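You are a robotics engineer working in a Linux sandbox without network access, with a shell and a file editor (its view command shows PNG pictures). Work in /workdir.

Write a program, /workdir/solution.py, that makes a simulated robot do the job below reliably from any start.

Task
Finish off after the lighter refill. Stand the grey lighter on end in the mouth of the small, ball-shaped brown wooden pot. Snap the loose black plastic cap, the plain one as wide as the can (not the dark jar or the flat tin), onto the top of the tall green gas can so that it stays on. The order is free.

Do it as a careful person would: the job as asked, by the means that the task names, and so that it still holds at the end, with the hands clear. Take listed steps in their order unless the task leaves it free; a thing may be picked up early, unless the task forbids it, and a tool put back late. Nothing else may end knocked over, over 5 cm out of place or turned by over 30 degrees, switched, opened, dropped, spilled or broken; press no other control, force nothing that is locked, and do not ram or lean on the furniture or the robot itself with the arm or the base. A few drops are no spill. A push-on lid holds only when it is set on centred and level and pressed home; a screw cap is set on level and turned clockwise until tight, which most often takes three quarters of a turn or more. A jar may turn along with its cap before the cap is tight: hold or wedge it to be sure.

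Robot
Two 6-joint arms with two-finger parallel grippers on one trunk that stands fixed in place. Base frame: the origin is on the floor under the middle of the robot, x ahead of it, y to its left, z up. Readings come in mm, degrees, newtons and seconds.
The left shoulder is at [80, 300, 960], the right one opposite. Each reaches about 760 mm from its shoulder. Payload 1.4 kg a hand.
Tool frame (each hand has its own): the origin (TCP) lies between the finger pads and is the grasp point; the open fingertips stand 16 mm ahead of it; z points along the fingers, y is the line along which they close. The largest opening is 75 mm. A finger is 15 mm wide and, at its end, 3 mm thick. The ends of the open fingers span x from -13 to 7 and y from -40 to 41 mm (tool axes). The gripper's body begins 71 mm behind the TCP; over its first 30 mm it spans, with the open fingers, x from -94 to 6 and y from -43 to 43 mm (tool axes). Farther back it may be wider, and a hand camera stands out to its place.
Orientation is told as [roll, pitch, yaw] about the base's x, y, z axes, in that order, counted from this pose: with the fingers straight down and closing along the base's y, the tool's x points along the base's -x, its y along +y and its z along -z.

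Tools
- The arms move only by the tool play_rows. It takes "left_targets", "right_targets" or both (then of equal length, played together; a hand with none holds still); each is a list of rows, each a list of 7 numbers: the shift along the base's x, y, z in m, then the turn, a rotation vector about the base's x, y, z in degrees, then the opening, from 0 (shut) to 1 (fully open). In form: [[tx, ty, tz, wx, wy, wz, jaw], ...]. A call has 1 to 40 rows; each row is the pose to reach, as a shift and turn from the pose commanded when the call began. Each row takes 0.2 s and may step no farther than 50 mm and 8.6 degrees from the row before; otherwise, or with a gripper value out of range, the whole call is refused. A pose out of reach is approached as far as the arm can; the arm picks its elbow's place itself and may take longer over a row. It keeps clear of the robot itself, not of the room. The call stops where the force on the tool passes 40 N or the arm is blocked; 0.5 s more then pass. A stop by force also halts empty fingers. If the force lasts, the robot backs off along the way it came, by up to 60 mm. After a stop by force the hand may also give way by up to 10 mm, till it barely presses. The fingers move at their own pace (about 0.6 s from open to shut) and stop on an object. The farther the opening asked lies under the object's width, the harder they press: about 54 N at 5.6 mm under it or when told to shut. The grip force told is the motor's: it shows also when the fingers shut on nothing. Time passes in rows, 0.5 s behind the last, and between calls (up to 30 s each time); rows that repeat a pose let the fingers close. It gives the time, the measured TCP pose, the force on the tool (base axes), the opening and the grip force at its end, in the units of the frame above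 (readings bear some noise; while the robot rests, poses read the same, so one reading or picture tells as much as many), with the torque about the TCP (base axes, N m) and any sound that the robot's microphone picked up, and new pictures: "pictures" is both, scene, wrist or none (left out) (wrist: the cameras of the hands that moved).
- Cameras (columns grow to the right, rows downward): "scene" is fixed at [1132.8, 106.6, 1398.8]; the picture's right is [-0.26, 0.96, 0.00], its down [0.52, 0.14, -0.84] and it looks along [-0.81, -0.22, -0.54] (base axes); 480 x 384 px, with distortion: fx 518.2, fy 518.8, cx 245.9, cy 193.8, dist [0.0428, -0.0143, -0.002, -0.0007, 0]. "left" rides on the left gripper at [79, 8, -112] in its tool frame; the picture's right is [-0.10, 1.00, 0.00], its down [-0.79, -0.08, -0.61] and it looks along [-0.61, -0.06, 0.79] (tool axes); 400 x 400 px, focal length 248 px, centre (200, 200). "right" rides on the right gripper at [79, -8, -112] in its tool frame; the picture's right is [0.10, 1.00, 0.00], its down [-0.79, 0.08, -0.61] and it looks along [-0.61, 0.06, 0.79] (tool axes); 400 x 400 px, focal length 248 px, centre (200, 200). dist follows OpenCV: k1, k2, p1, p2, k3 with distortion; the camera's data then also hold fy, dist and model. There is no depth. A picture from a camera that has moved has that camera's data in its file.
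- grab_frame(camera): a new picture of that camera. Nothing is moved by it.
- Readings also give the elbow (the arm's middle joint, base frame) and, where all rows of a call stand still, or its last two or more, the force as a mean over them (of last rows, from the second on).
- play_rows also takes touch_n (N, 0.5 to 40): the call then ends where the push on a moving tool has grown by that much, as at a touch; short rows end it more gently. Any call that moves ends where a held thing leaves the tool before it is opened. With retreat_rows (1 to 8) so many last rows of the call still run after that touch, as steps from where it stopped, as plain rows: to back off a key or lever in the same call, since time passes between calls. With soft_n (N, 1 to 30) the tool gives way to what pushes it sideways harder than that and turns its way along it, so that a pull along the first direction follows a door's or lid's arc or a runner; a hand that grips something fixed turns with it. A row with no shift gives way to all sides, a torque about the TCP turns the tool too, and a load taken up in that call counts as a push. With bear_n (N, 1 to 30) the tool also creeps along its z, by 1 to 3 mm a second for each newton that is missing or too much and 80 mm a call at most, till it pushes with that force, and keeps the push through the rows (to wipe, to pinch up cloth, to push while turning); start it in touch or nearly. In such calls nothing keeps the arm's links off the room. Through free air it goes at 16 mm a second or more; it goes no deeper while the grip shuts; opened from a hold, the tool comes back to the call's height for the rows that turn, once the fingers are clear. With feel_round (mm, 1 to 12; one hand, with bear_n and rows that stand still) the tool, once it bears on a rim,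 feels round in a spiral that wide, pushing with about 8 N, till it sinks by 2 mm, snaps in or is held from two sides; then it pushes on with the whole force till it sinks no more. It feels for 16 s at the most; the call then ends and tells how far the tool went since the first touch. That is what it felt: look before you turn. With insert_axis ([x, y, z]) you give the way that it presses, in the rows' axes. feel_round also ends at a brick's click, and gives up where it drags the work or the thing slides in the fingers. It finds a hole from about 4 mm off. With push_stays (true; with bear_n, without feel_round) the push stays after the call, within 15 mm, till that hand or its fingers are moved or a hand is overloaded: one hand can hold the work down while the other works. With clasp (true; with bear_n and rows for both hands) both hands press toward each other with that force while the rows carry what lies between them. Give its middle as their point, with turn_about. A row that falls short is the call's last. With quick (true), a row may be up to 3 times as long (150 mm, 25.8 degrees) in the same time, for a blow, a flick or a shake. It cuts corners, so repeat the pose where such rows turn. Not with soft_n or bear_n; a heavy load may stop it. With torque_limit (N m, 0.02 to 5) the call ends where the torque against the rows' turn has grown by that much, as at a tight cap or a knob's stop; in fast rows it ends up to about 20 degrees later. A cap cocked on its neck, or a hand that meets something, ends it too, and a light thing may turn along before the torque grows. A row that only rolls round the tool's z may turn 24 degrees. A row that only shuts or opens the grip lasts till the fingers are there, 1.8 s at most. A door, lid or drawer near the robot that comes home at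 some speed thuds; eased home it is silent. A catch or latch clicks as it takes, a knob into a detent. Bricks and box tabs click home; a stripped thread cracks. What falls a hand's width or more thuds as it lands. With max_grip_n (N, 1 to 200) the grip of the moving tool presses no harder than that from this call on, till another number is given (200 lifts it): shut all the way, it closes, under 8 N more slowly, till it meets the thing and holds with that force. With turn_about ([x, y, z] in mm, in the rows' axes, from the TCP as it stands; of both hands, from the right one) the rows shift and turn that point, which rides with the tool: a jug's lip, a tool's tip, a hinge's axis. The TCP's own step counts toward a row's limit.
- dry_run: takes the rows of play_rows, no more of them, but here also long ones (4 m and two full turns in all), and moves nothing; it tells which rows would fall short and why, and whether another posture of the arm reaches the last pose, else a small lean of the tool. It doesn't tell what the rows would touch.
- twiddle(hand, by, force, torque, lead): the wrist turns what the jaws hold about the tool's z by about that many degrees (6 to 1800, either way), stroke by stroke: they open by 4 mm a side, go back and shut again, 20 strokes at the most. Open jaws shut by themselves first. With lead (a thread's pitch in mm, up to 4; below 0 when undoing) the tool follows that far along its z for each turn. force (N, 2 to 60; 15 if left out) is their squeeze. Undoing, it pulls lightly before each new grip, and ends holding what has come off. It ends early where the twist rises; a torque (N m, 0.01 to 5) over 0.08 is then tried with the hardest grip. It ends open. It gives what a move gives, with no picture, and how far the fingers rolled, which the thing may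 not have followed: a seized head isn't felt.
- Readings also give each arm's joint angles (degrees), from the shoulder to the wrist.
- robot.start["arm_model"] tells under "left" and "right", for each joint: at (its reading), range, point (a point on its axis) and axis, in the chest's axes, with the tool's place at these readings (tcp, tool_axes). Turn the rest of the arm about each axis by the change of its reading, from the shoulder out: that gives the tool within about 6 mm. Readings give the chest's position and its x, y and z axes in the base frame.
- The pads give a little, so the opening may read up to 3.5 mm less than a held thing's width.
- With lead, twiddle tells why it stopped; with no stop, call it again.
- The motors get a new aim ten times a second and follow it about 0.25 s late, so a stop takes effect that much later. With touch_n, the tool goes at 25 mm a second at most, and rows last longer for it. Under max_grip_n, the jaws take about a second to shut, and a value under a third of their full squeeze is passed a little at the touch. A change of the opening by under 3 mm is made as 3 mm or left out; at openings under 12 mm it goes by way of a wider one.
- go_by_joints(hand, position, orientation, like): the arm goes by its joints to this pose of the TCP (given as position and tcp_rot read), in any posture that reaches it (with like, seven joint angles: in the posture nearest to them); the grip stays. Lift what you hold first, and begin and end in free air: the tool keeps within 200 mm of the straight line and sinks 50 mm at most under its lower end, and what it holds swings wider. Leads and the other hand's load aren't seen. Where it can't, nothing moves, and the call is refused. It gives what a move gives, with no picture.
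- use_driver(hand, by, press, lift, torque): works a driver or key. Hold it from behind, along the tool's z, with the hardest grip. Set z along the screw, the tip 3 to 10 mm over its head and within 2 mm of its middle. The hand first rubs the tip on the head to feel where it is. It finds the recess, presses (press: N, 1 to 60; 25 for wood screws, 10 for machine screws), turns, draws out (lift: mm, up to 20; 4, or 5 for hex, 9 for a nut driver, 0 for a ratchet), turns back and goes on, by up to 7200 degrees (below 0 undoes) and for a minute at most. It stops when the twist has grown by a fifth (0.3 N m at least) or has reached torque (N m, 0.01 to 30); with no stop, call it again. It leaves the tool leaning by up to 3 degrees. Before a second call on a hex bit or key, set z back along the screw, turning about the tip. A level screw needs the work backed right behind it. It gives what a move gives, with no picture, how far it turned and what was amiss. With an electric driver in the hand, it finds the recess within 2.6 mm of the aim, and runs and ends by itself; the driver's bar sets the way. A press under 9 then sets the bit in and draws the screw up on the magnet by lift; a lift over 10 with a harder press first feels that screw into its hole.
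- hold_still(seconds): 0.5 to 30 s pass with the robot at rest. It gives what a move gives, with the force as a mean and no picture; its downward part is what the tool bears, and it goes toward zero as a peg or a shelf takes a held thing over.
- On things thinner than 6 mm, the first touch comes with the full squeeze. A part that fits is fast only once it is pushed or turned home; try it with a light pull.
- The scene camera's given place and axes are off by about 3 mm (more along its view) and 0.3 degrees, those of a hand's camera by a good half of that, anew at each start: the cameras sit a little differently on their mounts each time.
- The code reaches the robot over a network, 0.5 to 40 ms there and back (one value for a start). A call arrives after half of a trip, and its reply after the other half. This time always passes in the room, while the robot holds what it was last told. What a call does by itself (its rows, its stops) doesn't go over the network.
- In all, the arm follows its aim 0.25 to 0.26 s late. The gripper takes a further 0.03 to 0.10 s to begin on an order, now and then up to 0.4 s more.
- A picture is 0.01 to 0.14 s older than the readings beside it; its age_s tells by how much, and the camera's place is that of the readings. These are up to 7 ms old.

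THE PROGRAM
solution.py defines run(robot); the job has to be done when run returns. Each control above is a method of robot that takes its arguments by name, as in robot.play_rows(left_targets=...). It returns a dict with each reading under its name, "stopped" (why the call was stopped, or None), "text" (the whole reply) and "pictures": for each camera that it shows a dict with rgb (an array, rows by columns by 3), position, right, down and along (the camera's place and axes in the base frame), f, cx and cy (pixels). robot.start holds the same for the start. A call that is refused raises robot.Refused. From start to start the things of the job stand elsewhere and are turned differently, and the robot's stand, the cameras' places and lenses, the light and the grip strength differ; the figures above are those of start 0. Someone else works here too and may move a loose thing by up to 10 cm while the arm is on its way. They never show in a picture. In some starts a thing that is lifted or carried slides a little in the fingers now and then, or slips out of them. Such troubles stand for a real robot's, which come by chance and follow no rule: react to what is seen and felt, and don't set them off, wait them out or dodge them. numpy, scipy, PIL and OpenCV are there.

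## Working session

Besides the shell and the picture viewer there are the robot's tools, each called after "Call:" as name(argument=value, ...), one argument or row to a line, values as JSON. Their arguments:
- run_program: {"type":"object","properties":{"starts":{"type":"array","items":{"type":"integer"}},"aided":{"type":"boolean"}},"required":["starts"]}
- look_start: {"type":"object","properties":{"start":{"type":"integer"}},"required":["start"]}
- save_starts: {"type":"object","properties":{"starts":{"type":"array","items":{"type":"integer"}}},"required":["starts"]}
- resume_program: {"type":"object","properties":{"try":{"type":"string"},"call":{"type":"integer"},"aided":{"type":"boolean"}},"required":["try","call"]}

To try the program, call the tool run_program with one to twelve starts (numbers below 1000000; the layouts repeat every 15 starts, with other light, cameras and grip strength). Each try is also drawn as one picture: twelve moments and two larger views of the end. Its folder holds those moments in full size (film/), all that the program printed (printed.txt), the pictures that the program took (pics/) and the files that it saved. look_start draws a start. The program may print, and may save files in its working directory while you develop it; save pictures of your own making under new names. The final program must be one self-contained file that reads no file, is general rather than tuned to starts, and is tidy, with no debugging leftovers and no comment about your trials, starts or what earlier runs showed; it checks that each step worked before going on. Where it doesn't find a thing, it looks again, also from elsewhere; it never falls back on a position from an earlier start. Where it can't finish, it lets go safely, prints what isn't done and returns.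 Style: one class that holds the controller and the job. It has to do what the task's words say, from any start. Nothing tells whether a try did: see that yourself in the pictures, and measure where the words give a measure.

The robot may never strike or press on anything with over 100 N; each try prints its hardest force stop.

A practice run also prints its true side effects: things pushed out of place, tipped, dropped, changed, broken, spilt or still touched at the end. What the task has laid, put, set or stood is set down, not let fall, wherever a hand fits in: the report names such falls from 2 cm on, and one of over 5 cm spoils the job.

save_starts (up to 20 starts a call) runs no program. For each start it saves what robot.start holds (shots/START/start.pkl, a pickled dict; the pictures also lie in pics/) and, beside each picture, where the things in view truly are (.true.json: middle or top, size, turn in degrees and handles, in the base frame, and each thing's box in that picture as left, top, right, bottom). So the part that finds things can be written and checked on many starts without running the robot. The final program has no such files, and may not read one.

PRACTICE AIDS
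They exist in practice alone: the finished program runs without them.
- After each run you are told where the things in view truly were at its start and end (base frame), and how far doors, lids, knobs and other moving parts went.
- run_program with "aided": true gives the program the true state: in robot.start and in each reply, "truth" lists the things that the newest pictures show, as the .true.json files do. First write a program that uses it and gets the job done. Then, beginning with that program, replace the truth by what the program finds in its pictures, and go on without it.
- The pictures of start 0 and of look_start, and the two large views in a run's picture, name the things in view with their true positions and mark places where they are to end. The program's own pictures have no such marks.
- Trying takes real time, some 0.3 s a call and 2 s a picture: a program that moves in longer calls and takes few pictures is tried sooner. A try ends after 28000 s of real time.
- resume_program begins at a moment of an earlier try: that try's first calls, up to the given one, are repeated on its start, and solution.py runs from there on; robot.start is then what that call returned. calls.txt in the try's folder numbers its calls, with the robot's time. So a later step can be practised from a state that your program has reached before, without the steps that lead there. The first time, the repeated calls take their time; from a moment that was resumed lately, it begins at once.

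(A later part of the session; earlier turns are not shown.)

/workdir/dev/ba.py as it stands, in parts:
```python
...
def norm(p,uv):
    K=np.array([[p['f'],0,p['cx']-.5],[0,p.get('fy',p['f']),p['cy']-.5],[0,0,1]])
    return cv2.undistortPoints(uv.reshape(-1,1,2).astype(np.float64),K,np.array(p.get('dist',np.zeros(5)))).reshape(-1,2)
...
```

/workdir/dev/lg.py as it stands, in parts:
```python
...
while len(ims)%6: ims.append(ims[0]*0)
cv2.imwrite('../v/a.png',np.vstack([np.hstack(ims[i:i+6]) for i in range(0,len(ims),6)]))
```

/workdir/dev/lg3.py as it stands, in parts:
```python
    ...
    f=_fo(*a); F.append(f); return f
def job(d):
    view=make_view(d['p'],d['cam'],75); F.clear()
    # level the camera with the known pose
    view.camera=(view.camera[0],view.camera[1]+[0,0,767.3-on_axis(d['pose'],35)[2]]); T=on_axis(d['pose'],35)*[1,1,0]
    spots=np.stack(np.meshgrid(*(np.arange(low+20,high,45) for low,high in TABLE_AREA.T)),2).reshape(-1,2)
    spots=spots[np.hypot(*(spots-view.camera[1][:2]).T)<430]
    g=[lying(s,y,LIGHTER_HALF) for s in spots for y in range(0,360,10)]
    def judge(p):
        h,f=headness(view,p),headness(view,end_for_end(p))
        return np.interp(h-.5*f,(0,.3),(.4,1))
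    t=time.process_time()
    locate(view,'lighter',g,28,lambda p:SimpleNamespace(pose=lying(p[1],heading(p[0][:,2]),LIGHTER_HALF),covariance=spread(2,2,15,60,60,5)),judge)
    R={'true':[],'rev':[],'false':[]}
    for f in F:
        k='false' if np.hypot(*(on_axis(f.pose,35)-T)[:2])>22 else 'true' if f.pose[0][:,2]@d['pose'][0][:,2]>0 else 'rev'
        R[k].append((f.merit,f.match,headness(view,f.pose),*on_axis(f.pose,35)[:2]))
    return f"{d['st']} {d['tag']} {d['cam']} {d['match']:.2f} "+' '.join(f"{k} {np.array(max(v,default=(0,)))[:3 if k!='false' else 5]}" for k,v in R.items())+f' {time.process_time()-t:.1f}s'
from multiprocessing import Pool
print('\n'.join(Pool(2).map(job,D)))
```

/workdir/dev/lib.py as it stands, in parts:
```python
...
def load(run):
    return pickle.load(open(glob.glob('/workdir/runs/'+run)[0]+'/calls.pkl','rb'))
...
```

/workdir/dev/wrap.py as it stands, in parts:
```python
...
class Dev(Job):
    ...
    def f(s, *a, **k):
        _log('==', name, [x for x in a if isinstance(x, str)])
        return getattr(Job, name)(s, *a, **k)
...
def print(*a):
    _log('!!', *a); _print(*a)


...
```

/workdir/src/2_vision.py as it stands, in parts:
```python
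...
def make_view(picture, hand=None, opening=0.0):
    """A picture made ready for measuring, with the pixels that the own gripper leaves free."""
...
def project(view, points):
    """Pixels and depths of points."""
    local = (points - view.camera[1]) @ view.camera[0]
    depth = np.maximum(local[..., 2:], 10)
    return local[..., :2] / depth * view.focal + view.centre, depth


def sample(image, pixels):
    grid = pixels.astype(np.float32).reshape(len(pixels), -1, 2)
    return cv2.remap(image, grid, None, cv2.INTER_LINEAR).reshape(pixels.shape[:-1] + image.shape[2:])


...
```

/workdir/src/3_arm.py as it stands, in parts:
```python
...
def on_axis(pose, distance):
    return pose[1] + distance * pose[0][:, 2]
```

```bash
cd /workdir/dev; sed -i 's/^def job(d):/import lib; lib.fit_outline=fit_outline\ndef job(d):/' lg3.py; OMP_NUM_THREADS=1 OPENBLAS_NUM_THREADS=1 python3 lg3.py | sed 's/  */ /g'
```

```text
0 over1 right 0.77 true [0.77 0.77 0.7 ] rev [0.58 0.58 0.39] false [ 0.79 0.79 0.32 480.51 44.03] 2.8s
0 over2 right 0.55 true [0.75 0.75 0.57] rev [0.44 0.62 0.21] false [ 0.74 0.74 0.61 489.35 197.42] 2.7s
0 L130 right 0.66 true [0.29 0.54 0.3 ] rev [0.3 0.5 0.26] false [ 0.69 0.69 0.48 748.55 123.34] 2.7s
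0 lover left 0.87 true [0.4 0.88 0.19] rev [0.69 0.79 0.34] false [ 0.77 0.77 0.36 617.35 17.59] 1.6s
1 over1 right 0.69 true [0.88 0.88 0.86] rev [0.45 0.45 0.36] false [ 0.3 0.62 0.17 585.6 95.8 ] 1.8s
1 over2 right 0.83 true [0.82 0.82 0.74] rev [0.5 0.64 0.2 ] false [ 0.6 0.6 0.34 463.07 249.22] 1.8s
1 L130 right 0.76 true [0.6 0.76 0.3 ] rev [0.43 0.72 0.25] false [ 0.53 0.66 0.21 550.45 37.06] 1.9s
1 lover left 0.91 true [0.65 0.91 0.26] rev [0.65 0.89 0.26] false [ 0.5 0.68 0.28 499.76 43.8 ] 2.4s
10 over1 right 0.59 true [0.51 0.71 0.54] rev [0.31 0.77 0. ] false [ 0.5 0.5 0.33 425.18 -2.13] 3.7s
10 over2 right 0.79 true [0.79 0.79 0.76] rev [0.3 0.74 0.15] false [ 0.63 0.63 0.67 406.62 92.69] 3.8s
10 L130 right 0.75 true [0.74 0.74 0.45] rev [0.36 0.57 0.16] false [ 0.64 0.64 0.29 809.22 58.69] 3.5s
10 lover left 0.95 true [0.67 0.9 0.25] rev [0.56 0.84 0.15] false [ 0.54 0.66 0.65 669.77 150.29] 2.3s
13 over1 right 0.89 true [0.88 0.89 0.93] rev [0.36 0.92 0. ] false [ 0.82 0.82 0.42 484.78 59.99] 3.8s
13 over2 right 0.90 true [0.52 0.65 0.25] rev [0.94 0.94 0.38] false [ 0.65 0.69 0.27 463.28 221.85] 3.6s
13 L130 right 0.75 true [0.7 0.73 0.49] rev [0.7 0.78 0.44] false [ 0.75 0.75 0.33 632.38 196.96] 1.9s
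13 lover left 0.91 true [0.36 0.91 0.11] rev [0.84 0.85 0.35] false [ 0.6 0.6 0.35 608.26 60.86] 1.8s
14 over1 right 0.94 true [0.93 0.93 0.94] rev [0.67 0.76 0.29] false [ 0.56 0.56 0.48 522.16 44.21] 3.2s
14 over2 right 0.85 true [0.84 0.84 0.75] rev [0.55 0.66 0.24] false [ 0.8 0.8 0.31 413.88 135.1 ] 3.3s
14 L130 right 0.86 true [0.68 0.86 0.34] rev [0.56 0.82 0.31] false [ 0.64 0.73 0.25 548.49 -16.55] 3.3s
14 lover left 0.87 true [0.55 0.87 0.21] rev [0.53 0.87 0.2 ] false [ 0.68 0.84 0.2 508.13 -32.64] 2.1s
2 over1 right 0.88 true [0.87 0.87 0.96] rev [0.7 0.76 0.34] false [ 0.7 0.74 0.67 601.18 164.54] 3.1s
2 over2 right 0.70 true [0] rev [0] false [ 0.74 0.77 0.32 412.23 111.48] 3.2s
2 L130 right 0.89 true [0.75 0.89 0.38] rev [0.59 0.85 0.34] false [ 0.62 0.62 1.06 557.69 178.77] 3.1s
2 lover left 0.84 true [0.7 0.86 0.29] rev [0.47 0.82 0.15] false [ 0.57 0.66 0.45 592.66 246.07] 2.3s
5 over1 right 0.65 true [0.84 0.94 1.08] rev [0.32 0.84 0. ] false [ 0.65 0.67 0.78 450.03 30.39] 3.7s
5 over2 right 0.82 true [0.81 0.81 0.79] rev [0.55 0.65 0.24] false [ 0.72 0.72 0.35 785.82 5.49] 3.9s
5 L130 right 0.90 true [0.9 0.9 0.34] rev [0.46 0.74 0.16] false [ 0.7 0.74 0.28 547.83 29.09] 3.7s
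5 lover left 0.82 true [0.68 0.86 0.26] rev [0.6 0.72 0.22] false [ 0.45 0.73 0.19 422. 253.82] 2.4s
7 over1 right 0.62 true [0.83 0.83 0.85] rev [0.53 0.53 0.48] false [ 0.64 0.74 0.23 415.69 -9.59] 3.2s
7 over2 right 0.83 true [0.83 0.83 0.72] rev [0.53 0.63 0.25] false [ 0.75 0.75 0.35 421.03 179.66] 3.6s
7 L130 right 0.78 true [0.59 0.78 0.29] rev [0.46 0.72 0.26] false [ 0.54 0.59 0.84 683.64 96.41] 4.1s
7 lover left 0.92 true [0.45 0.88 0.14] rev [0.64 0.87 0.19] false [ 0.46 0.76 0.19 402.01 147.45] 2.3s
12_start4 3 right 0.89 true [0.89 0.89 0.83] rev [0.66 0.73 0.27] false [ 0.88 0.9 0.29 415.67 175.86] 3.2s
13_start4 3 right 0.88 true [0.89 0.89 0.85] rev [0.6 0.68 0.28] false [ 0.9 0.9 0.37 415.32 173.96] 3.7s
14_start4 3 right 0.85 true [0.87 0.87 0.77] rev [0.42 0.69 0.21] false [ 0.91 0.91 0.33 415.22 174.91] 3.7s
14_start4 6 left 0.90 true [0.75 0.91 0.3 ] rev [0.6 0.83 0.2 ] false [ 0.62 0.62 0.43 541.77 76.75] 2.5s
14_start4 44 left 0.75 true [0.74 0.74 0.33] rev [0.37 0.56 0.18] false [ 0.54 0.56 0.28 472.65 -161.68] 3.0s
15_start4 3 right 0.87 true [0.87 0.87 0.85] rev [0.55 0.56 0.34] false [ 0.89 0.9 0.3 415.54 174.93] 2.9s
15_start4 6 left 0.94 true [0.8 0.93 0.34] rev [0.56 0.81 0.18] false [ 0.51 0.68 0.26 505.24 39.14] 1.2s
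15_start4 31 left 0.78 true [0.74 0.74 0.43] rev [0.5 0.67 0.21] false [ 0.63 0.64 0.29 520.1 160.83] 2.2s
15_start4 45 right 0.91 true [0.92 0.92 0.88] rev [0.75 0.75 0.41] false [ 0.63 0.63 0.37 801.19 -9.71] 2.8s
15_start4 51 right 0.91 true [0.9 0.9 0.68] rev [0.7 0.76 0.31] false [ 0.64 0.66 0.29 414.94 96.56] 3.4s
6_start15 3 right 0.76 true [0.77 0.77 0.46] rev [0.42 0.8 0.29] false [ 0.7 0.7 0.35 449.88 -27.04] 2.4s
6_start15 12 left 0.90 true [0.45 0.9 0.17] rev [0.63 0.87 0.25] false [ 0.65 0.66 0.3 599.52 1.94] 2.8s
6_start15 14 left 0.88 true [0.67 0.85 0.26] rev [0.52 0.8 0.21] false [ 0.53 0.66 0.21 448.65 20.4 ] 2.5s
6_start17 3 right 0.90 true [0.89 0.89 0.63] rev [0.39 0.83 0.19] false [ 0.71 0.75 0.41 403.57 233.08] 1.8s
6_start18 3 right 0.89 true [0.87 0.87 0.69] rev [0.33 0.83 0.13] false [ 0.65 0.65 0.52 439.51 270.08] 1.8s
6_start18 5 right 0.81 true [0.81 0.81 0.69] rev [0.3 0.76 0.08] false [ 0.64 0.65 0.4 524.01 151.75] 1.9s
6_start18 7 right 0.91 true [0.88 0.88 0.97] rev [0.67 0.67 0.41] false [ 0.72 0.83 0.24 409.14 63.37] 2.2s
6_start18 12 left 0.96 true [0.72 0.72 0.4 ] rev [0.72 0.9 0.29] false [ 0.44 0.63 0.18 570.77 29.03] 2.8s
6_start18 14 left 0.85 true [0.82 0.82 0.44] rev [0.59 0.59 0.32] false [ 0.54 0.67 0.21 402.35 -32.08] 3.5s
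6_start20 3 right 0.83 true [0.83 0.83 0.52] rev [0.34 0.76 0.16] false [ 0.64 0.67 0.32 395.32 -45.32] 1.8s
6_start25 3 right 0.81 true [0.79 0.79 0.64] rev [0.31 0.76 0.16] false [ 0.74 0.74 0.58 421.48 251.74] 2.4s
6_start29 3 right 0.92 true [0.92 0.92 0.54] rev [0.43 0.86 0.17] false [ 0.9 0.9 0.41 452.75 322.22] 1.8s
6_start31 3 right 0.88 true [0.88 0.88 0.56] rev [0.43 0.84 0.19] false [ 0.68 0.68 0.49 449.18 272.57] 2.7s
```

```bash
cd /workdir/dev; python3 - <<'EOF'
s=open('lg3.py').read()
s=s.replace("""    return f"{d['st']}""","""    return [(('false' if np.hypot(*(on_axis(f.pose,35)-T)[:2])>22 else 'near' if np.hypot(*(on_axis(f.pose,35)-T)[:2])>4 or abs(f.pose[0][:,2]@d['pose'][0][:,2])<.995 else 'true' if f.pose[0][:,2]@d['pose'][0][:,2]>0 else 'rev'),f.merit,f.match,f.shown,f.pose) for f in F],view.camera
    return f"{d['st']}""").replace("print('\\n'.join(Pool(2).map(job,D)))","pickle.dump(Pool(2).map(job,D),open('lg3.pkl','wb'))")
open('lg3b.py','w').write(s)
EOF
OMP_NUM_THREADS=1 OPENBLAS_NUM_THREADS=1 python3 lg3b.py; cat > lg4.py <<'EOF'
from lib import *
D=pickle.load(open('lg2.pkl','rb')); C=pickle.load(open('lg3.pkl','rb'))
ims=[]
for i,(d,(F,cam)) in enumerate(zip(D,C)):
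    view=make_view(d['p'],d['cam'],75); view.camera=cam
    for k,merit,match,shown,pose in sorted([f for f in F if f[0]=='false'],key=lambda f:-f[1])[:1]:
        zs,ys=np.meshgrid(np.arange(-20,100,.55),np.arange(-25,25,.55))
        P=np.stack([zs*0-4,ys,zs],2)@pose[0].T+pose[1]
        im=sample(view.rgb,project(view,P)[0])[:,:,::-1].copy()
        cv2.putText(im,f"{i} {merit:.2f} {on_axis(pose,35)[:2].round()}",(2,11),0,.4,(0,0,255)); ims.append(im)
while len(ims)%8: ims.append(ims[0]*0)
cv2.imwrite('../v/a.png',np.vstack([np.hstack(ims[i:i+8]) for i in range(0,len(ims),8)]))
EOF
python3 lg4.py
```

```text
(no output)
```

View /workdir/v/a.png

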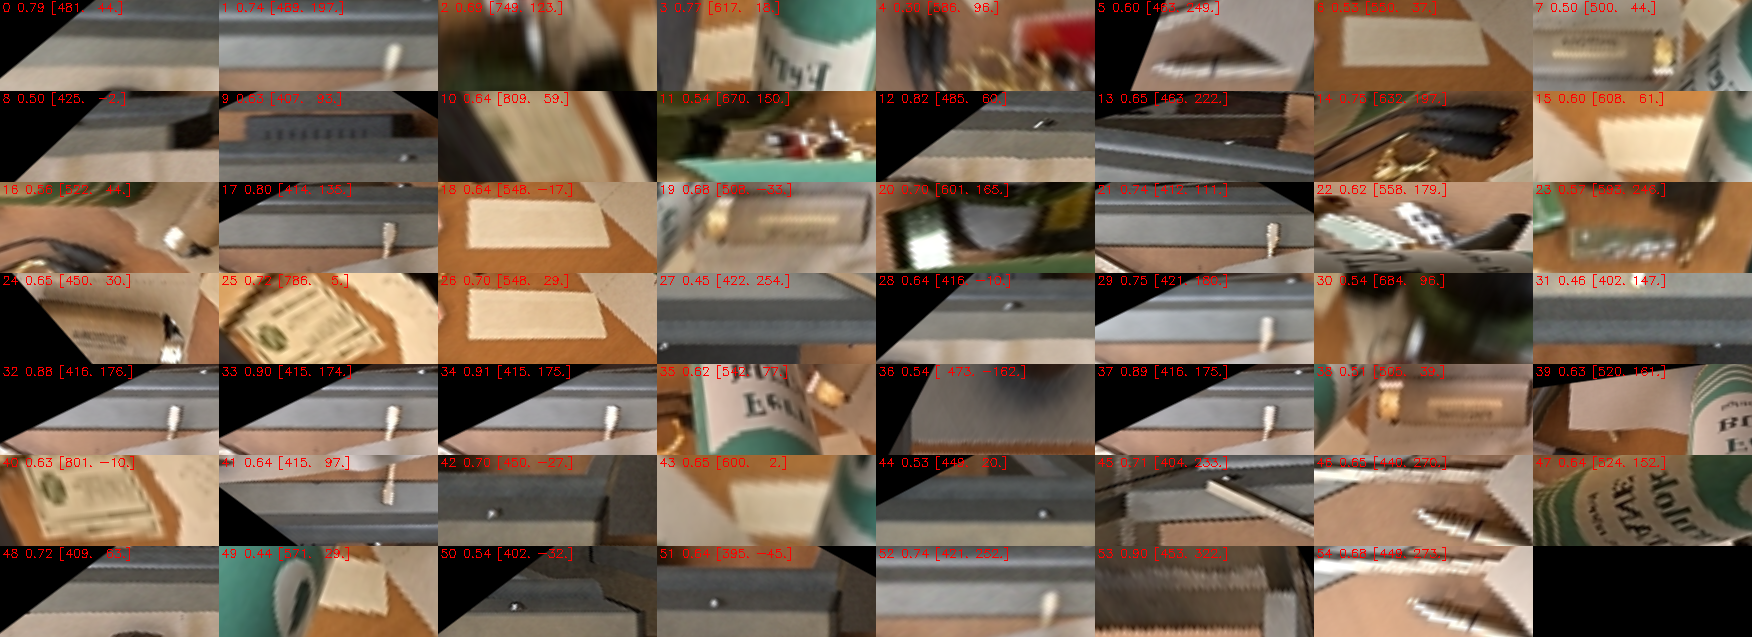

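```bash
cd /workdir/dev; cat > lg5.py <<'EOF'
from lib import *
D=pickle.load(open('lg2.pkl','rb')); C=pickle.load(open('lg3.pkl','rb'))
ZS=np.arange(-9,80,2.); YS=np.linspace(-10,10,11)
def feats(view,pose):
    top=np.sign((view.camera[1]-pose[1])@pose[0][:,0])
    P=np.stack([np.full((len(ZS),len(YS)),4*top),*np.meshgrid(YS,ZS)],2)
    px=project(view,P@pose[0].T+pose[1])[0]
    if sample(view.free,px).min()<.99: return None
    c=2*np.log(sample(view.image,px)); L=c.mean(2)
    plain=c[((ZS>6)&(ZS<18))|((ZS>52)&(ZS<66))][:,1:-1]; b=plain.mean(0); lev=b.mean()
    smooth=(plain-b).std()
    foot=np.median(np.linalg.norm(c[ZS<4][:,1:-1]-c[(ZS>4)&(ZS<10)][:,1:-1].mean(0),axis=2).max(0))
    h=L[ZS>68]; lever=lev-h.min(); shine=h.max()-lev
    asym=abs(h-h[:,::-1])[1:-1].mean()
    lab=(c[(ZS>20)&(ZS<50)][:,3:-3]-b[2:-2]).mean(2); label=np.sqrt((lab**2).mean())
    col=b.mean(0); img=2*np.log(view.image[:190].reshape(-1,3)); br=img[img.mean(1)>np.percentile(img.mean(1),80)].mean(0)
    return np.array([smooth,foot,lever,shine,asym,label,col[0]-col[1],col[2]-col[1],col[0]-col[1]-br[0]+br[1],col[2]-col[1]-br[2]+br[1],lev-br.mean(),np.ptp(b.mean(1))])
N='smooth foot lever shine asym label red blue redn bluen lev across'.split()
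rows=[]
for i,(d,(F,cam)) in enumerate(zip(D,C)):
    view=make_view(d['p'],d['cam'],75); view.camera=cam
    for k,merit,match,shown,pose in F:
        f=feats(view,pose)
        if f is not None and match>.45: rows.append((i,d['cam'],k,match,f,on_axis(pose,35)))
pickle.dump(rows,open('lg5.pkl','wb'))
for k,cam in (('true','right'),('true','left'),('rev','right'),('rev','left'),('false',None)):
    X=np.array([np.r_[r[3],r[4]] for r in rows if r[2]==k and cam in(None,r[1]) and (k!='true' or r[3]>.65)]); print(k,cam,len(X),'match',*N)
    print(np.percentile(X,[2,10,50,90,98],axis=0))
EOF
python3 lg5.py
```

```text
true right 133 match smooth foot lever shine asym label red blue redn bluen lev across
[[ 0.73  0.03  0.86  0.79  0.28  0.32  0.1   0.17 -0.3   0.07 -0.16 -0.43  0.09]
 [ 0.75  0.03  1.05  0.9   0.59  0.51  0.1   0.19 -0.28  0.08 -0.16 -0.39  0.15]
 [ 0.83  0.04  1.26  1.53  0.63  0.71  0.15  0.2  -0.26  0.1  -0.13 -0.32  0.22]
 [ 0.92  0.06  1.82  1.83  0.73  1.    0.17  0.21 -0.23  0.14 -0.11 -0.27  0.34]
 [ 0.93  0.08  1.91  2.    0.79  1.08  0.18  0.24 -0.21  0.14 -0.09 -0.21  0.41]]
true left 197 match smooth foot lever shine asym label red blue redn bluen lev across
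[[ 0.83  0.09  0.86  0.23  0.14  0.12  0.05  0.13 -0.28  0.07 -0.15 -0.32  0.13]
 [ 0.85  0.09  0.9   0.29  0.31  0.15  0.07  0.14 -0.28  0.07 -0.15 -0.26  0.16]
 [ 0.9   0.11  1.22  0.39  0.41  0.27  0.11  0.16 -0.23  0.11 -0.13 -0.24  0.2 ]
 [ 0.93  0.13  1.46  0.78  0.53  0.36  0.14  0.28 -0.2   0.11 -0.08 -0.17  0.22]
 [ 0.94  0.13  1.47  1.03  0.56  0.39  0.14  0.28 -0.2   0.12 -0.08 -0.17  0.26]]
rev right 158 match smooth foot lever shine asym label red blue redn bluen lev across
[[ 0.57  0.03  0.38  0.5   0.17  0.05  0.1   0.16 -0.29  0.07 -0.15 -0.42  0.12]
 [ 0.68  0.03  0.42  0.61  0.2   0.09  0.11  0.18 -0.27  0.08 -0.14 -0.4   0.17]
 [ 0.82  0.04  0.72  0.91  0.27  0.18  0.15  0.2  -0.25  0.1  -0.12 -0.31  0.28]
 [ 0.86  0.08  0.99  1.36  0.32  0.34  0.18  0.22 -0.22  0.11 -0.1  -0.26  0.38]
 [ 0.93  0.1   1.06  1.65  0.37  0.34  0.18  0.24 -0.2   0.14 -0.08 -0.2   0.48]]
rev left 132 match smooth foot lever shine asym label red blue redn bluen lev across
[[ 0.78  0.08  0.24  0.51  0.28  0.15  0.05  0.13 -0.27  0.06 -0.15 -0.32  0.15]
 [ 0.79  0.08  0.35  0.52  0.3   0.17  0.08  0.13 -0.27  0.07 -0.14 -0.25  0.15]
 [ 0.87  0.1   0.64  0.77  0.35  0.23  0.1   0.16 -0.22  0.1  -0.12 -0.22  0.21]
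 [ 0.93  0.13  0.86  0.98  0.37  0.29  0.13  0.27 -0.2   0.11 -0.08 -0.16  0.24]
 [ 0.95  0.13  0.93  1.37  0.38  0.38  0.13  0.27 -0.19  0.11 -0.07 -0.16  0.27]]
false None 1900 match smooth foot lever shine asym label red blue redn bluen lev across
[[ 0.46  0.02  0.04 -0.2  -0.2   0.01  0.01 -0.02 -0.41 -0.11 -0.3  -1.32  0.01]
 [ 0.49  0.03  0.06  0.07 -0.03  0.03  0.02  0.01 -0.31 -0.09 -0.18 -0.85  0.02]
 [ 0.6   0.08  0.65  0.41  0.13  0.14  0.06  0.12 -0.18  0.02 -0.05 -0.24  0.19]
 [ 0.75  0.41  1.3   0.92  0.58  0.39  0.4   0.22 -0.03  0.12  0.08  0.12  0.5 ]
 [ 0.81  0.72  2.32  1.66  0.89  0.69  0.75  0.44 -0.01  0.37  0.12  0.18  0.82]]
```

```bash
cd /workdir/dev; cat > lg6.py <<'EOF'
import pickle,numpy as np
np.set_printoptions(precision=2,suppress=True,linewidth=200)
rows=pickle.load(open('lg5.pkl','rb')); I=np.interp
def score(m,f):
    smooth,foot,lever,shine,asym,label,red,blue,redn,bluen,lev,across=f
    return m*I(smooth,(.14,.25),(1,.2))*I(foot,(.15,.5),(.3,1))*I(lever+shine,(.4,1.1),(.4,1))*I(shine,(0,.3),(.6,1))*I(label,(.03,.08),(.75,1))*I(np.hypot(red-.19,blue+.25),(.12,.25),(1,.3))*I(lev,(-.15,0),(1,.5))*I(across,(.5,.8),(1,.5))*I(asym,(.1,.5),(.8,1))
for i in sorted({r[0] for r in rows}):
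    R=[r for r in rows if r[0]==i]; o=[]
    for k in('true','rev','near','false'):
        b=max([(score(r[3],r[4]),j) for j,r in enumerate(R) if r[2]==k],default=(0,None)); o.append(b[0])
    print(i,R[0][1][0],np.array(o),(R[b[1]][5][:2].round(),R[b[1]][4]) if b[0]>.45 else '')
EOF
python3 lg6.py | sed 's/array//g; s/  */ /g'
```

```text
0 r [0.77 0.55 0.59 0.15] 
1 r [0.75 0.6 0.59 0.16] 
2 r [0. 0. 0.48 0.33] 
3 l [0. 0. 0. 0.12] 
4 r [0. 0. 0.05 0.11] 
5 r [0.82 0.56 0.54 0.29] 
6 r [0.69 0.53 0.43 0.34] 
7 l [0.58 0.73 0.8 0.27] 
8 r [0. 0. 0. 0.27] 
9 r [0.79 0.5 0.54 0.24] 
10 r [0.72 0.57 0. 0.25] 
11 l [0.82 0.78 0.76 0.13] 
12 r [0. 0. 0. 0.11] 
13 r [0. 0. 0.56 0.17] 
14 r [0.77 0.52 0.72 0.29] 
15 l [0.27 0.41 0.43 0.07] 
16 r [0.93 0.72 0.7 0.11] 
17 r [0. 0. 0.11 0.24] 
18 r [0.82 0.63 0.55 0.25] 
19 l [0.57 0.53 0.67 0.12] 
20 r [0.87 0.71 0.68 0.41] 
21 r [0. 0. 0. 0.33] 
22 r [0.84 0.78 0.68 0.18] 
23 l [0.52 0.47 0.29 0.23] 
24 r [0. 0. 0. 0.06] 
25 r [0.81 0.58 0.57 0.31] 
26 r [0. 0. 0.51 0.25] 
27 l [0.59 0.45 0.38 0.09] 
28 r [0. 0. 0.11 0.13] 
29 r [0.83 0.58 0.57 0.22] 
30 r [0.71 0.54 0.43 0.22] 
31 l [0.49 0.72 0.68 0.06] 
32 r [0.89 0.68 0.62 0.37] 
33 r [0.89 0.61 0.63 0.4 ] 
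34 r [0.87 0.51 0.55 0.34] 
35 l [0.84 0.81 0.7 0.27] 
36 l [0. 0. 0.07 0.03] 
37 r [0.87 0.61 0.57 0.36] 
38 l [0.88 0.8 0.33 0.24] 
39 l [0. 0. 0.08 0.12] 
40 r [0.92 0.7 0.5 0.19] 
41 r [0. 0. 0.47 0.29] 
42 r [0.77 0.66 0.58 0.15] 
43 l [0.42 0.75 0.56 0.24] 
44 l [0.65 0.61 0.49 0.05] 
45 r [0.89 0.58 0.71 0.19] 
46 r [0.87 0.65 0.6 0.33] 
47 r [0.81 0.45 0.54 0.43] 
48 r [0.88 0.77 0.7 0.44] 
49 l [0.85 0.86 0.83 0.05] 
50 l [0. 0. 0.19 0.46] (([ 649., -209.]), ([ 0.08, 1.39, 0.89, 1.15, 0.67, 0.07, 0.28, -0.23, 0.2 , -0.11, -1.47, 0.11], dtype=float32))
51 r [0.83 0.56 0.54 0.17] 
52 r [0. 0. 0. 0.09] 
53 r [0.92 0.55 0.6 0.35] 
54 r [0.88 0.67 0.65 0.11] 
```

```bash
cd /workdir && cat mk.sh && wc -l src/* dev/*.py && cat src/1_head.py src/2_vision.py
```

```text
#!/bin/sh
cd /workdir
if [ "$1" = final ]; then cat src/*.py > solution.py; else cat src/*.py dev/wrap.py > solution.py; fi
python3 -m py_compile solution.py && (python3 -m pyflakes solution.py 2>/dev/null | grep -v redefinition; true)
    18 src/1_head.py
   336 src/2_vision.py
    94 src/3_arm.py
   641 src/4_job.py
    15 dev/a1.py
    29 dev/ba.py
    61 dev/base.py
    34 dev/cal1.py
    37 dev/cal2.py
    19 dev/cal3.py
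    25 dev/col.py
    19 dev/crop.py
    24 dev/e1.py
    33 dev/e2.py
     9 dev/e3.py
    17 dev/e4.py
    27 dev/e5.py
     8 dev/ed.py
     9 dev/fr.py
    12 dev/fv.py
    11 dev/jl.py
    36 dev/kin.py
    26 dev/lg.py
    30 dev/lg2.py
    26 dev/lg3.py
    27 dev/lg3b.py
    12 dev/lg4.py
    28 dev/lg5.py
    11 dev/lg6.py
    25 dev/lib.py
    25 dev/m1.py
    12 dev/mont.py
    17 dev/ov.py
    11 dev/pnp.py
    17 dev/r1.py
    24 dev/r2.py
    24 dev/sh.py
     9 dev/sheet.py
    17 dev/sq.py
    16 dev/st.py
    15 dev/t1.py
    20 dev/t2.py
    23 dev/t3.py
    42 dev/t4.py
     6 dev/tt.py
    15 dev/vis0.py
   124 dev/vis1.py
   126 dev/wrap.py
  2242 total
"""Stand the lighter in the wooden pot and snap the cap onto the gas can.

Things are found by fitting the outlines of their known shapes to the pictures. Every fit also
corrects an estimate of how far each hand truly is from its readings, so that the last look before
a grasp or a placing gives the thing's place relative to the fingers. Units: mm, degrees, newtons.
"""
from types import SimpleNamespace

import cv2
import numpy as np
from scipy.spatial.transform import Rotation

TABLE = 760.0
TABLE_AREA = np.array([[400.0, -460.0], [840.0, 300.0]])
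UP = np.array([0.0, 0.0, 1.0])
DOWNWARD = np.diag([-1.0, 1.0, -1.0])
HANDS = ('left', 'right')


# Geometry

def turn(vector):
    return Rotation.from_rotvec(vector, degrees=True).as_matrix()


def turn_between(start, end):
    return Rotation.from_matrix(end @ start.T).as_rotvec(degrees=True)


def attitude(yaw, pitch, lean=0.0):
    """Tool axes with the fingers raised by pitch from straight down towards the heading yaw."""
    return turn([0, 0, yaw]) @ turn([lean, 0, 0]) @ turn([0, -pitch, 0]) @ DOWNWARD


def heading(vector):
    return np.degrees(np.arctan2(vector[1], vector[0]))


def along(yaw):
    return turn([0, 0, yaw])[:, 0]


def wrap(angle):
    return (angle + 180) % 360 - 180


def compose(outer, inner):
    return outer[0] @ inner[0], outer[0] @ inner[1] + outer[1]


def invert(pose):
    return pose[0].T, -pose[0].T @ pose[1]


def nudge(pose, twist):
    return turn(twist[:3]) @ pose[0], pose[1] + twist[3:]


def twist_between(start, end):
    return np.r_[turn_between(start[0], end[0]), end[1] - start[1]]


def spread(*sigmas):
    return np.diag(np.square(sigmas, dtype=float))


# Shapes. Each has its origin in the middle of its foot and its z along its axis.

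def rings(*profile, flat=1.0, boxy=2.0):
    angle = np.linspace(0, 2 * np.pi, 56, endpoint=False)
    c, s = np.cos(angle), np.sin(angle)
    k = (abs(c) ** boxy + abs(s) ** boxy) ** (-1 / boxy)
    return np.concatenate([np.c_[flat * r * k * c, r * k * s, np.full_like(c, z)] for r, z in profile])


def contour(points, contrast='any', seen='always', bleed=0.3):
    """The hull of the points is an edge; a bright side bleeds over it by some tenths of a pixel."""
    return SimpleNamespace(points=points, contrast=contrast, seen=seen, bleed=bleed)


CONTRASTS = {'any': None, 'dark inside': np.array([0.58, 0.58, 0.58]), 'green outside': np.array([-1.2, 0.9, 0.3])}
OVAL = dict(flat=0.555, boxy=2.33)
CAN_RIM, CAN_TOP, CAP_SEAT, CAP_HEIGHT, CAP_RADIUS = 175.0, 204.0, 181.0, 36.2, 25.9
POT_FLOOR, POT_HEIGHT, POT_RADIUS = 7.0, 49.3, 27.6
LIGHTER_BODY, LIGHTER_LENGTH, LIGHTER_HALF = 69.1, 80.5, 6.9
CAP_PROFILE = [(CAP_RADIUS, 0), (CAP_RADIUS, 34.4), (24.0, CAP_HEIGHT)]
BALL = [(np.sqrt(POT_RADIUS ** 2 - (0.94 * (z - 26.4)) ** 2), z) for z in np.linspace(0, POT_HEIGHT, 13)]
SHAPES = {
    'can': [contour(rings((26.1, 0), (26.2, 177), (16.3, 191)), bleed=0.25),
            contour(rings((26.1, CAN_RIM)), 'green outside', 'near side', 0.0)],
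    'cap': [contour(rings(*CAP_PROFILE), 'dark inside', bleed=0.45)],
    'pot': [contour(rings(*BALL), 'dark inside'),
            contour(rings((17.1, POT_HEIGHT)), 'dark inside', 'from above')],
    'lighter': [contour(rings((12.4, 0), (12.4, LIGHTER_BODY), **OVAL), bleed=0.1),
                contour(rings((12.4, 0), **OVAL), 'dark inside', 'from below', 0.1)],
    'torch': [contour(rings((10.0, 0), (10.0, 115.0)), 'dark inside')],
}
TONES = {'can': 'green', 'cap': 'dark', 'pot': 'dark', 'lighter': 'grey', 'torch': 'dark'}
FINGERS_SHUT = np.array([[(203, 162), (185, 185), (140, 252), (130, 292), (203, 292)],
                         [(203, 162), (222, 190), (272, 265), (275, 292), (203, 292)]])
FINGERS_OPEN = np.array([[(136, 156), (110, 182), (35, 240), (0, 285), (128, 285)],
                         [(270, 168), (290, 193), (372, 265), (385, 285), (262, 314)]])
FINGERTIP = np.array([(6, 0, 16), (6, 2.65, 16), (-4, -0.1, 16), (6, 11.4, -30), (-44, -1.1, -27)])
MARGIN = 100


# Vision

def make_view(picture, hand=None, opening=0.0):
    """A picture made ready for measuring, with the pixels that the own gripper leaves free."""
    rgb = np.ascontiguousarray(picture['rgb'])
    focal = np.array([picture['f'], picture.get('fy', picture['f'])])
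    centre = np.array([picture['cx'], picture['cy']]) - 0.5
    if 'dist' in picture:
        matrix = np.array([[focal[0], 0, centre[0]], [0, focal[1], centre[1]], [0, 0, 1]])
        rgb = cv2.undistort(rgb, matrix, np.array(picture['dist']))
    hidden = np.zeros(rgb.shape[:2], np.uint8)
    if hand:
        for finger in FINGERS_SHUT + (FINGERS_OPEN - FINGERS_SHUT) * opening / 75:
            cv2.fillPoly(hidden, [finger.astype(np.int32)], 1)
        hidden[275:] = 1
        hidden = cv2.dilate(hidden[:, ::1 if hand == 'right' else -1].copy(), np.ones((15, 15), np.uint8))
    free = np.pad(1.0 - hidden[3:-3, 3:-3], 3).astype(np.float32)
    soft = cv2.GaussianBlur(rgb.astype(np.float32), (0, 0), 0.8) + 4
    light = soft.mean(2) / np.percentile(soft.mean(2), 90)
    red, blue = np.log(soft[..., 0] / soft[..., 1]), np.log(soft[..., 2] / soft[..., 1])
    tones = {'green': red < -0.05, 'dark': (light < 0.5) & (red > -0.1),
             'grey': (light > 0.2) & (abs(red - 0.15) < 0.2) & (abs(blue + 0.2) < 0.25)}
    axes = Rotation.from_matrix(np.array([picture['right'], picture['down'], picture['along']]).T).as_matrix()
    return SimpleNamespace(
        shapes=dict(SHAPES), hand=hand, focal=focal, centre=centre, free=free, light=light, maps={}, rgb=rgb,
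        tones={name: tone.astype(np.float32) for name, tone in tones.items()},
        image=cv2.GaussianBlur(np.sqrt(rgb.astype(np.float32) + 8), (0, 0), 0.6),
        camera=(axes, np.array(picture['position'], float)))


def project(view, points):
    """Pixels and depths of points."""
    local = (points - view.camera[1]) @ view.camera[0]
    depth = np.maximum(local[..., 2:], 10)
    return local[..., :2] / depth * view.focal + view.centre, depth


def sample(image, pixels):
    grid = pixels.astype(np.float32).reshape(len(pixels), -1, 2)
    return cv2.remap(image, grid, None, cv2.INTER_LINEAR).reshape(pixels.shape[:-1] + image.shape[2:])


def outline(view, shape, pose, most=160):
    """Points along the shape's visible edges, with their outward normals in the picture."""
    axes, origin = pose
    eye = (view.camera[1] - origin) @ axes
    found = []
    for part in shape:
        slope = (eye[2] - part.points[0, 2]) / np.linalg.norm(eye)
        if part.seen == 'from above' and slope < 0.1 or part.seen == 'from below' and slope > -0.1:
            continue
        pixels, depth = project(view, part.points @ axes.T + origin)
        hull = cv2.convexHull(pixels.astype(np.float32), returnPoints=False)[:, 0]
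        after = np.roll(hull, -1)
        side = pixels[after] - pixels[hull]
        length = np.hypot(*side.T) + 1e-9
        ends = np.cumsum(length)
        marks = np.arange(0, ends[-1], max(2.5, ends[-1] / most))
        i = np.searchsorted(ends, marks)
        share = ((ends[i] - marks) / length[i])[:, None]
        first, second = share / depth[hull[i]], (1 - share) / depth[after[i]]
        points = (part.points[hull[i]] * first + part.points[after[i]] * second) / (first + second)
        normals = side[i, ::-1] * [1, -1] / length[i, None]
        keep = (points[:, :2] * (eye - points)[:, :2]).sum(1) > 0 if part.seen == 'near side' else slice(None)
        if len(points[keep]):
            found.append((part, points[keep] @ axes.T + origin, normals[keep]))
    return found


def find_edges(view, part, pixels, normals, reach):
    """Offset to the likeliest edge along each normal, and how clear that edge is."""
    steps = np.arange(-reach - 1, reach + 1.01, 0.5)
    across = np.array([-1, 0, 1])[:, None, None] * (normals[:, ::-1] * [1, -1])
    profile = sample(view.image, pixels[:, None] + steps[:, None] * normals[:, None] + across[:, :, None]).mean(0)
    change, steps = profile[:, 2:] - profile[:, :-2], steps[2:-2]
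    contrast = CONTRASTS[part.contrast]
    strength = np.linalg.norm(change, axis=2) if contrast is None else np.maximum(change @ contrast, 0)
    before, here, behind = strength[:, :-2], strength[:, 1:-1], strength[:, 2:]
    merit = (here > before) * (here >= behind) * here / (here + 1) * np.exp(-0.5 * (steps / reach) ** 2)
    rows, best = np.arange(len(merit)), merit.argmax(1)
    a, b, c = before[rows, best], here[rows, best], behind[rows, best]
    offset = steps[best] + 0.25 * np.clip((a - c) / np.minimum(a - 2 * b + c, -1e-6), -1, 1)
    return offset + part.bleed, b * b / (b * b + 0.25 ** 2) * (merit.max(1) > 0)


def fit_outline(view, shape, pose, prior, covariance):
    """Pull the shape from the pose onto the picture's edges, held by a Gaussian prior on its twist."""
    stiffness = np.linalg.inv(covariance)
    for reach in (5, 4, 3, 2.5, 2, 1.5, 1.5):
        slopes, offsets, clarity, free = [], [], [], []
        for part, points, normals in outline(view, shape, pose):
            pixels, depth = project(view, points)
            lateral = normals * view.focal / depth
            inward = -(normals * (pixels - view.centre)).sum(1) / depth[:, 0]
            push = np.c_[lateral, inward] @ view.camera[0].T
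            slopes.append(np.c_[np.radians(np.cross(points - pose[1], push)), push])
            offset, clear = find_edges(view, part, pixels, normals, reach)
            free.append(sample(view.free, pixels) > 0.99)
            offsets.append(offset)
            clarity.append(clear * free[-1])
        slopes, offsets, clarity, free = map(np.concatenate, (slopes, offsets, clarity, free))
        pull, step = stiffness @ twist_between(pose, prior), np.zeros(6)
        for _ in range(4):
            weight = clarity / (1 + (2.5 * (offsets - slopes @ step) / reach) ** 2) ** 2
            information = slopes.T @ (slopes * weight[:, None]) + stiffness
            step = np.linalg.solve(information, slopes.T @ (weight * offsets) + pull)
        pose = nudge(pose, step)
    twist = twist_between(prior, pose)
    match = (clarity * (abs(offsets - slopes @ step) < 0.9)).sum() / max(free.sum(), 30)
    return SimpleNamespace(pose=pose, twist=twist, covariance=np.linalg.inv(information), match=match,
                           shown=free.mean(), surprise=np.sqrt(twist @ stiffness @ twist))


def response_maps(view, kind):
    """Padded maps of a tone, or of how well each pixel suits an edge in each of 16 directions."""
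    if kind not in view.maps:
        if kind in view.tones:
            maps = view.tones[kind][None]
        else:
            smooth = cv2.GaussianBlur(view.image, (0, 0), 1.0)
            slope = np.stack([cv2.Sobel(smooth, cv2.CV_32F, *order) / 8 for order in ((1, 0), (0, 1))], 2)
            if CONTRASTS[kind] is None:
                strongest = np.square(slope).sum(2, keepdims=True).argmax(3)[..., None]
                slope = np.take_along_axis(slope, strongest, 3)[..., 0] * 1.7
            else:
                slope = slope @ CONTRASTS[kind]
            slope = slope / np.sqrt(np.square(slope).sum(2, keepdims=True) + 0.2 ** 2)
            angle = np.arange(16) * np.pi / 8
            maps = np.tensordot(np.c_[np.cos(angle), np.sin(angle)], slope, (1, 2)).astype(np.float32)
            maps = abs(maps) if CONTRASTS[kind] is None else np.maximum(maps, 0)
            maps = np.square(np.square(maps))
        maps = maps * view.free + 0.3 * (1 - view.free)
        view.maps[kind] = np.pad(maps, ((0, 0), (MARGIN,) * 2, (MARGIN,) * 2), constant_values=0.3)
    return view.maps[kind]


def slide(view, name, pose, window):
    """The best score of the shape slid about the picture by up to window pixels, and its pose there."""
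    parts = outline(view, view.shapes[name], pose, most=36)
    steps = np.arange(-window, window + 1, 2)
    width = view.free.shape[1] + 2 * MARGIN
    shifts = (steps[:, None] * width + steps).ravel()

    def total(kind, layers, pixels):
        maps = response_maps(view, kind)
        column, row = np.clip(pixels.round() + MARGIN, window, np.array(maps.shape[:0:-1]) - window - 1).astype(int).T
        return maps.ravel()[((layers * maps.shape[1] + row) * width + column)[:, None] + shifts].sum(0)

    score = count = 0
    for part, points, normals in parts:
        pixels = project(view, points)[0]
        weight = np.hypot(*np.diff(pixels, axis=0).T).sum() / len(pixels) + 1e-6
        layers = np.round(np.arctan2(normals[:, 1], normals[:, 0]) * 8 / np.pi).astype(int) % 16
        score, count = score + weight * total(part.contrast, layers, pixels), count + weight * len(pixels)
    border = parts[0][1][::2]
    inside = project(view, 0.55 * border + 0.45 * border.mean(0))[0]
    score = score / count * (0.4 + 0.6 * total(TONES[name], 0, inside) / len(inside))
    row, column = divmod(score.argmax(), len(steps))
    depth = project(view, border.mean(0))[1]
    shift = view.camera[0][:, :2] @ (np.array([steps[column], steps[row]]) / view.focal * depth)
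    return score.max(), (pose[0], pose[1] + shift)


def shade(view, image, pose, points):
    """Values of an image at those points of a thing that are in sight."""
    pixels = project(view, points @ pose[0].T + pose[1])[0]
    return sample(image, pixels)[sample(view.free, pixels) > 0.99]


def looks_right(view, name, pose):
    """From 0 to 1, how well the inside of a fitted outline suits the thing."""
    border = (outline(view, view.shapes[name], pose)[0][1] - pose[1]) @ pose[0]
    middle = border.mean(0)
    inside = np.concatenate([middle + k * (border - middle) for k in (0.25, 0.5, 0.75)])
    tone = shade(view, view.tones[TONES[name]], pose, inside)
    if len(tone) < 10:
        return 0.0
    merit = min(tone.mean() / (0.2 if name == 'can' else 0.8), 1)
    eye = (view.camera[1] - pose[1]) @ pose[0] - middle
    eye /= np.linalg.norm(eye)
    if name == 'pot' and eye[2] > 0.4:
        mouth = shade(view, view.light, pose, rings((9, POT_HEIGHT)))
        merit *= np.interp(np.median(mouth), (0.12, 0.2), (1, 0)) if len(mouth) else 1
    return merit


def end_for_end(pose):
    """The lighter's pose with its body in the same place and its head at the other end."""
    return pose[0] * [1, -1, -1], on_axis(pose, LIGHTER_BODY)


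def headness(view, pose):
    """The lighter's head has a black lever on one side and a bright shield on the other: how lopsided it looks."""
    top = np.sign((view.camera[1] - pose[1]) @ pose[0][:, 0])
    face = np.array([[3 * top, y, z] for z in (71, 73, 75, 77) for y in np.linspace(-10, 10, 10)])
    light = np.log(shade(view, view.light, pose, face))
    return abs(light.reshape(4, 10) - light.reshape(4, 10)[:, ::-1]).mean() if len(light) == len(face) else 0.0


def locate(view, name, guesses, window, expect, judge=lambda pose: 1.0):
    """The best fit of a thing from the most promising guessed poses; expect gives a guess its prior."""
    def rated(pose):
        prior = expect(pose)
        fit = fit_outline(view, view.shapes[name], pose, prior.pose, prior.covariance)
        fit.prior = prior
        fit.merit = fit.match * looks_right(view, name, fit.pose) * np.interp(fit.shown, (0.15, 0.4), (0, 1))
        fit.merit *= np.interp(fit.surprise, (3.5, 7), (1, 0.4)) * judge(fit.pose)
        return fit

    ranked = []
    for pose in guesses:
        pixels, depth = project(view, SHAPES[name][0].points[::14] @ pose[0].T + pose[1])
        beyond = np.maximum(-pixels, pixels - view.free.shape[::-1]).max(1)
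        if depth.min() > 15 and beyond.min() < 0:
            pixel_window = int(np.clip(window * view.focal[0] / depth.mean(), 4, MARGIN // 2))
            ranked.append(slide(view, name, pose, pixel_window // 2 * 2))
    ranked.sort(key=lambda entry: -entry[0])
    fits, tried = [], []
    for _, pose in ranked:
        if len(fits) < max(12, len(guesses) // 100) and sum(np.linalg.norm(pose[1] - place) < 25 for place in tried) < 4:
            tried.append(pose[1])
            fits.append(rated(pose))
    if name == 'lighter' and len(guesses) > 100:
        for fit in sorted(fits, key=lambda fit: -fit.match)[:8]:
            fits += [rated((pose[0], on_axis(pose, z))) for pose in (fit.pose, end_for_end(fit.pose)) for z in (-8, 0, 8)]
    return max(fits, key=lambda fit: fit.merit, default=SimpleNamespace(merit=0.0, shown=0.0))


def measure_mount(picture, camera, opening):
    """Where the open fingertips appear in the tool frame, seen by a camera at its told place in it."""
    view = make_view(picture)
    view.camera, view.free[192:] = camera, 0
    shape = [contour((FINGERTIP + [0, opening / 2, 0]) * [1, side, 1], 'dark inside') for side in (-1, 1)]
    prior, covariance = (np.eye(3), np.zeros(3)), spread(0.15, 0.15, 0.15, 1.8, 1.8, 1.8)
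    starts = [(np.eye(3), camera[0] @ [x, y, 0]) for x in (-2.5, 0, 2.5) for y in (-2.5, 0, 2.5)]
    return max((fit_outline(view, shape, pose, prior, covariance) for pose in starts), key=lambda fit: fit.match)


def bare_table(view, xs, ys):
    """For each point of a grid on the table, its distance from the border of the widest plain patch."""
    pixels = project(view, np.stack([*np.meshgrid(xs, ys, indexing='ij'), np.full((len(xs), len(ys)), TABLE)], 2))[0]
    smooth = cv2.GaussianBlur(view.image, (0, 0), 1.5)
    slope = np.hypot(*(cv2.Sobel(smooth, cv2.CV_32F, *order) / 8 for order in ((1, 0), (0, 1)))).max(2)
    plain = np.pad((sample(slope, pixels) < 0.07) & (sample(view.free, pixels) > 0.99), 1)
    count, labels = cv2.connectedComponents(plain.astype(np.uint8), connectivity=4)
    weight = np.bincount(labels.ravel(), np.pad(sample(view.light, pixels), 1).ravel() ** 3 * plain.ravel(), count)
    patch = (plain & (labels == weight.argmax())).astype(np.uint8)
    return cv2.distanceTransform(patch, cv2.DIST_L2, 5)[1:-1, 1:-1] * (xs[1] - xs[0])
```

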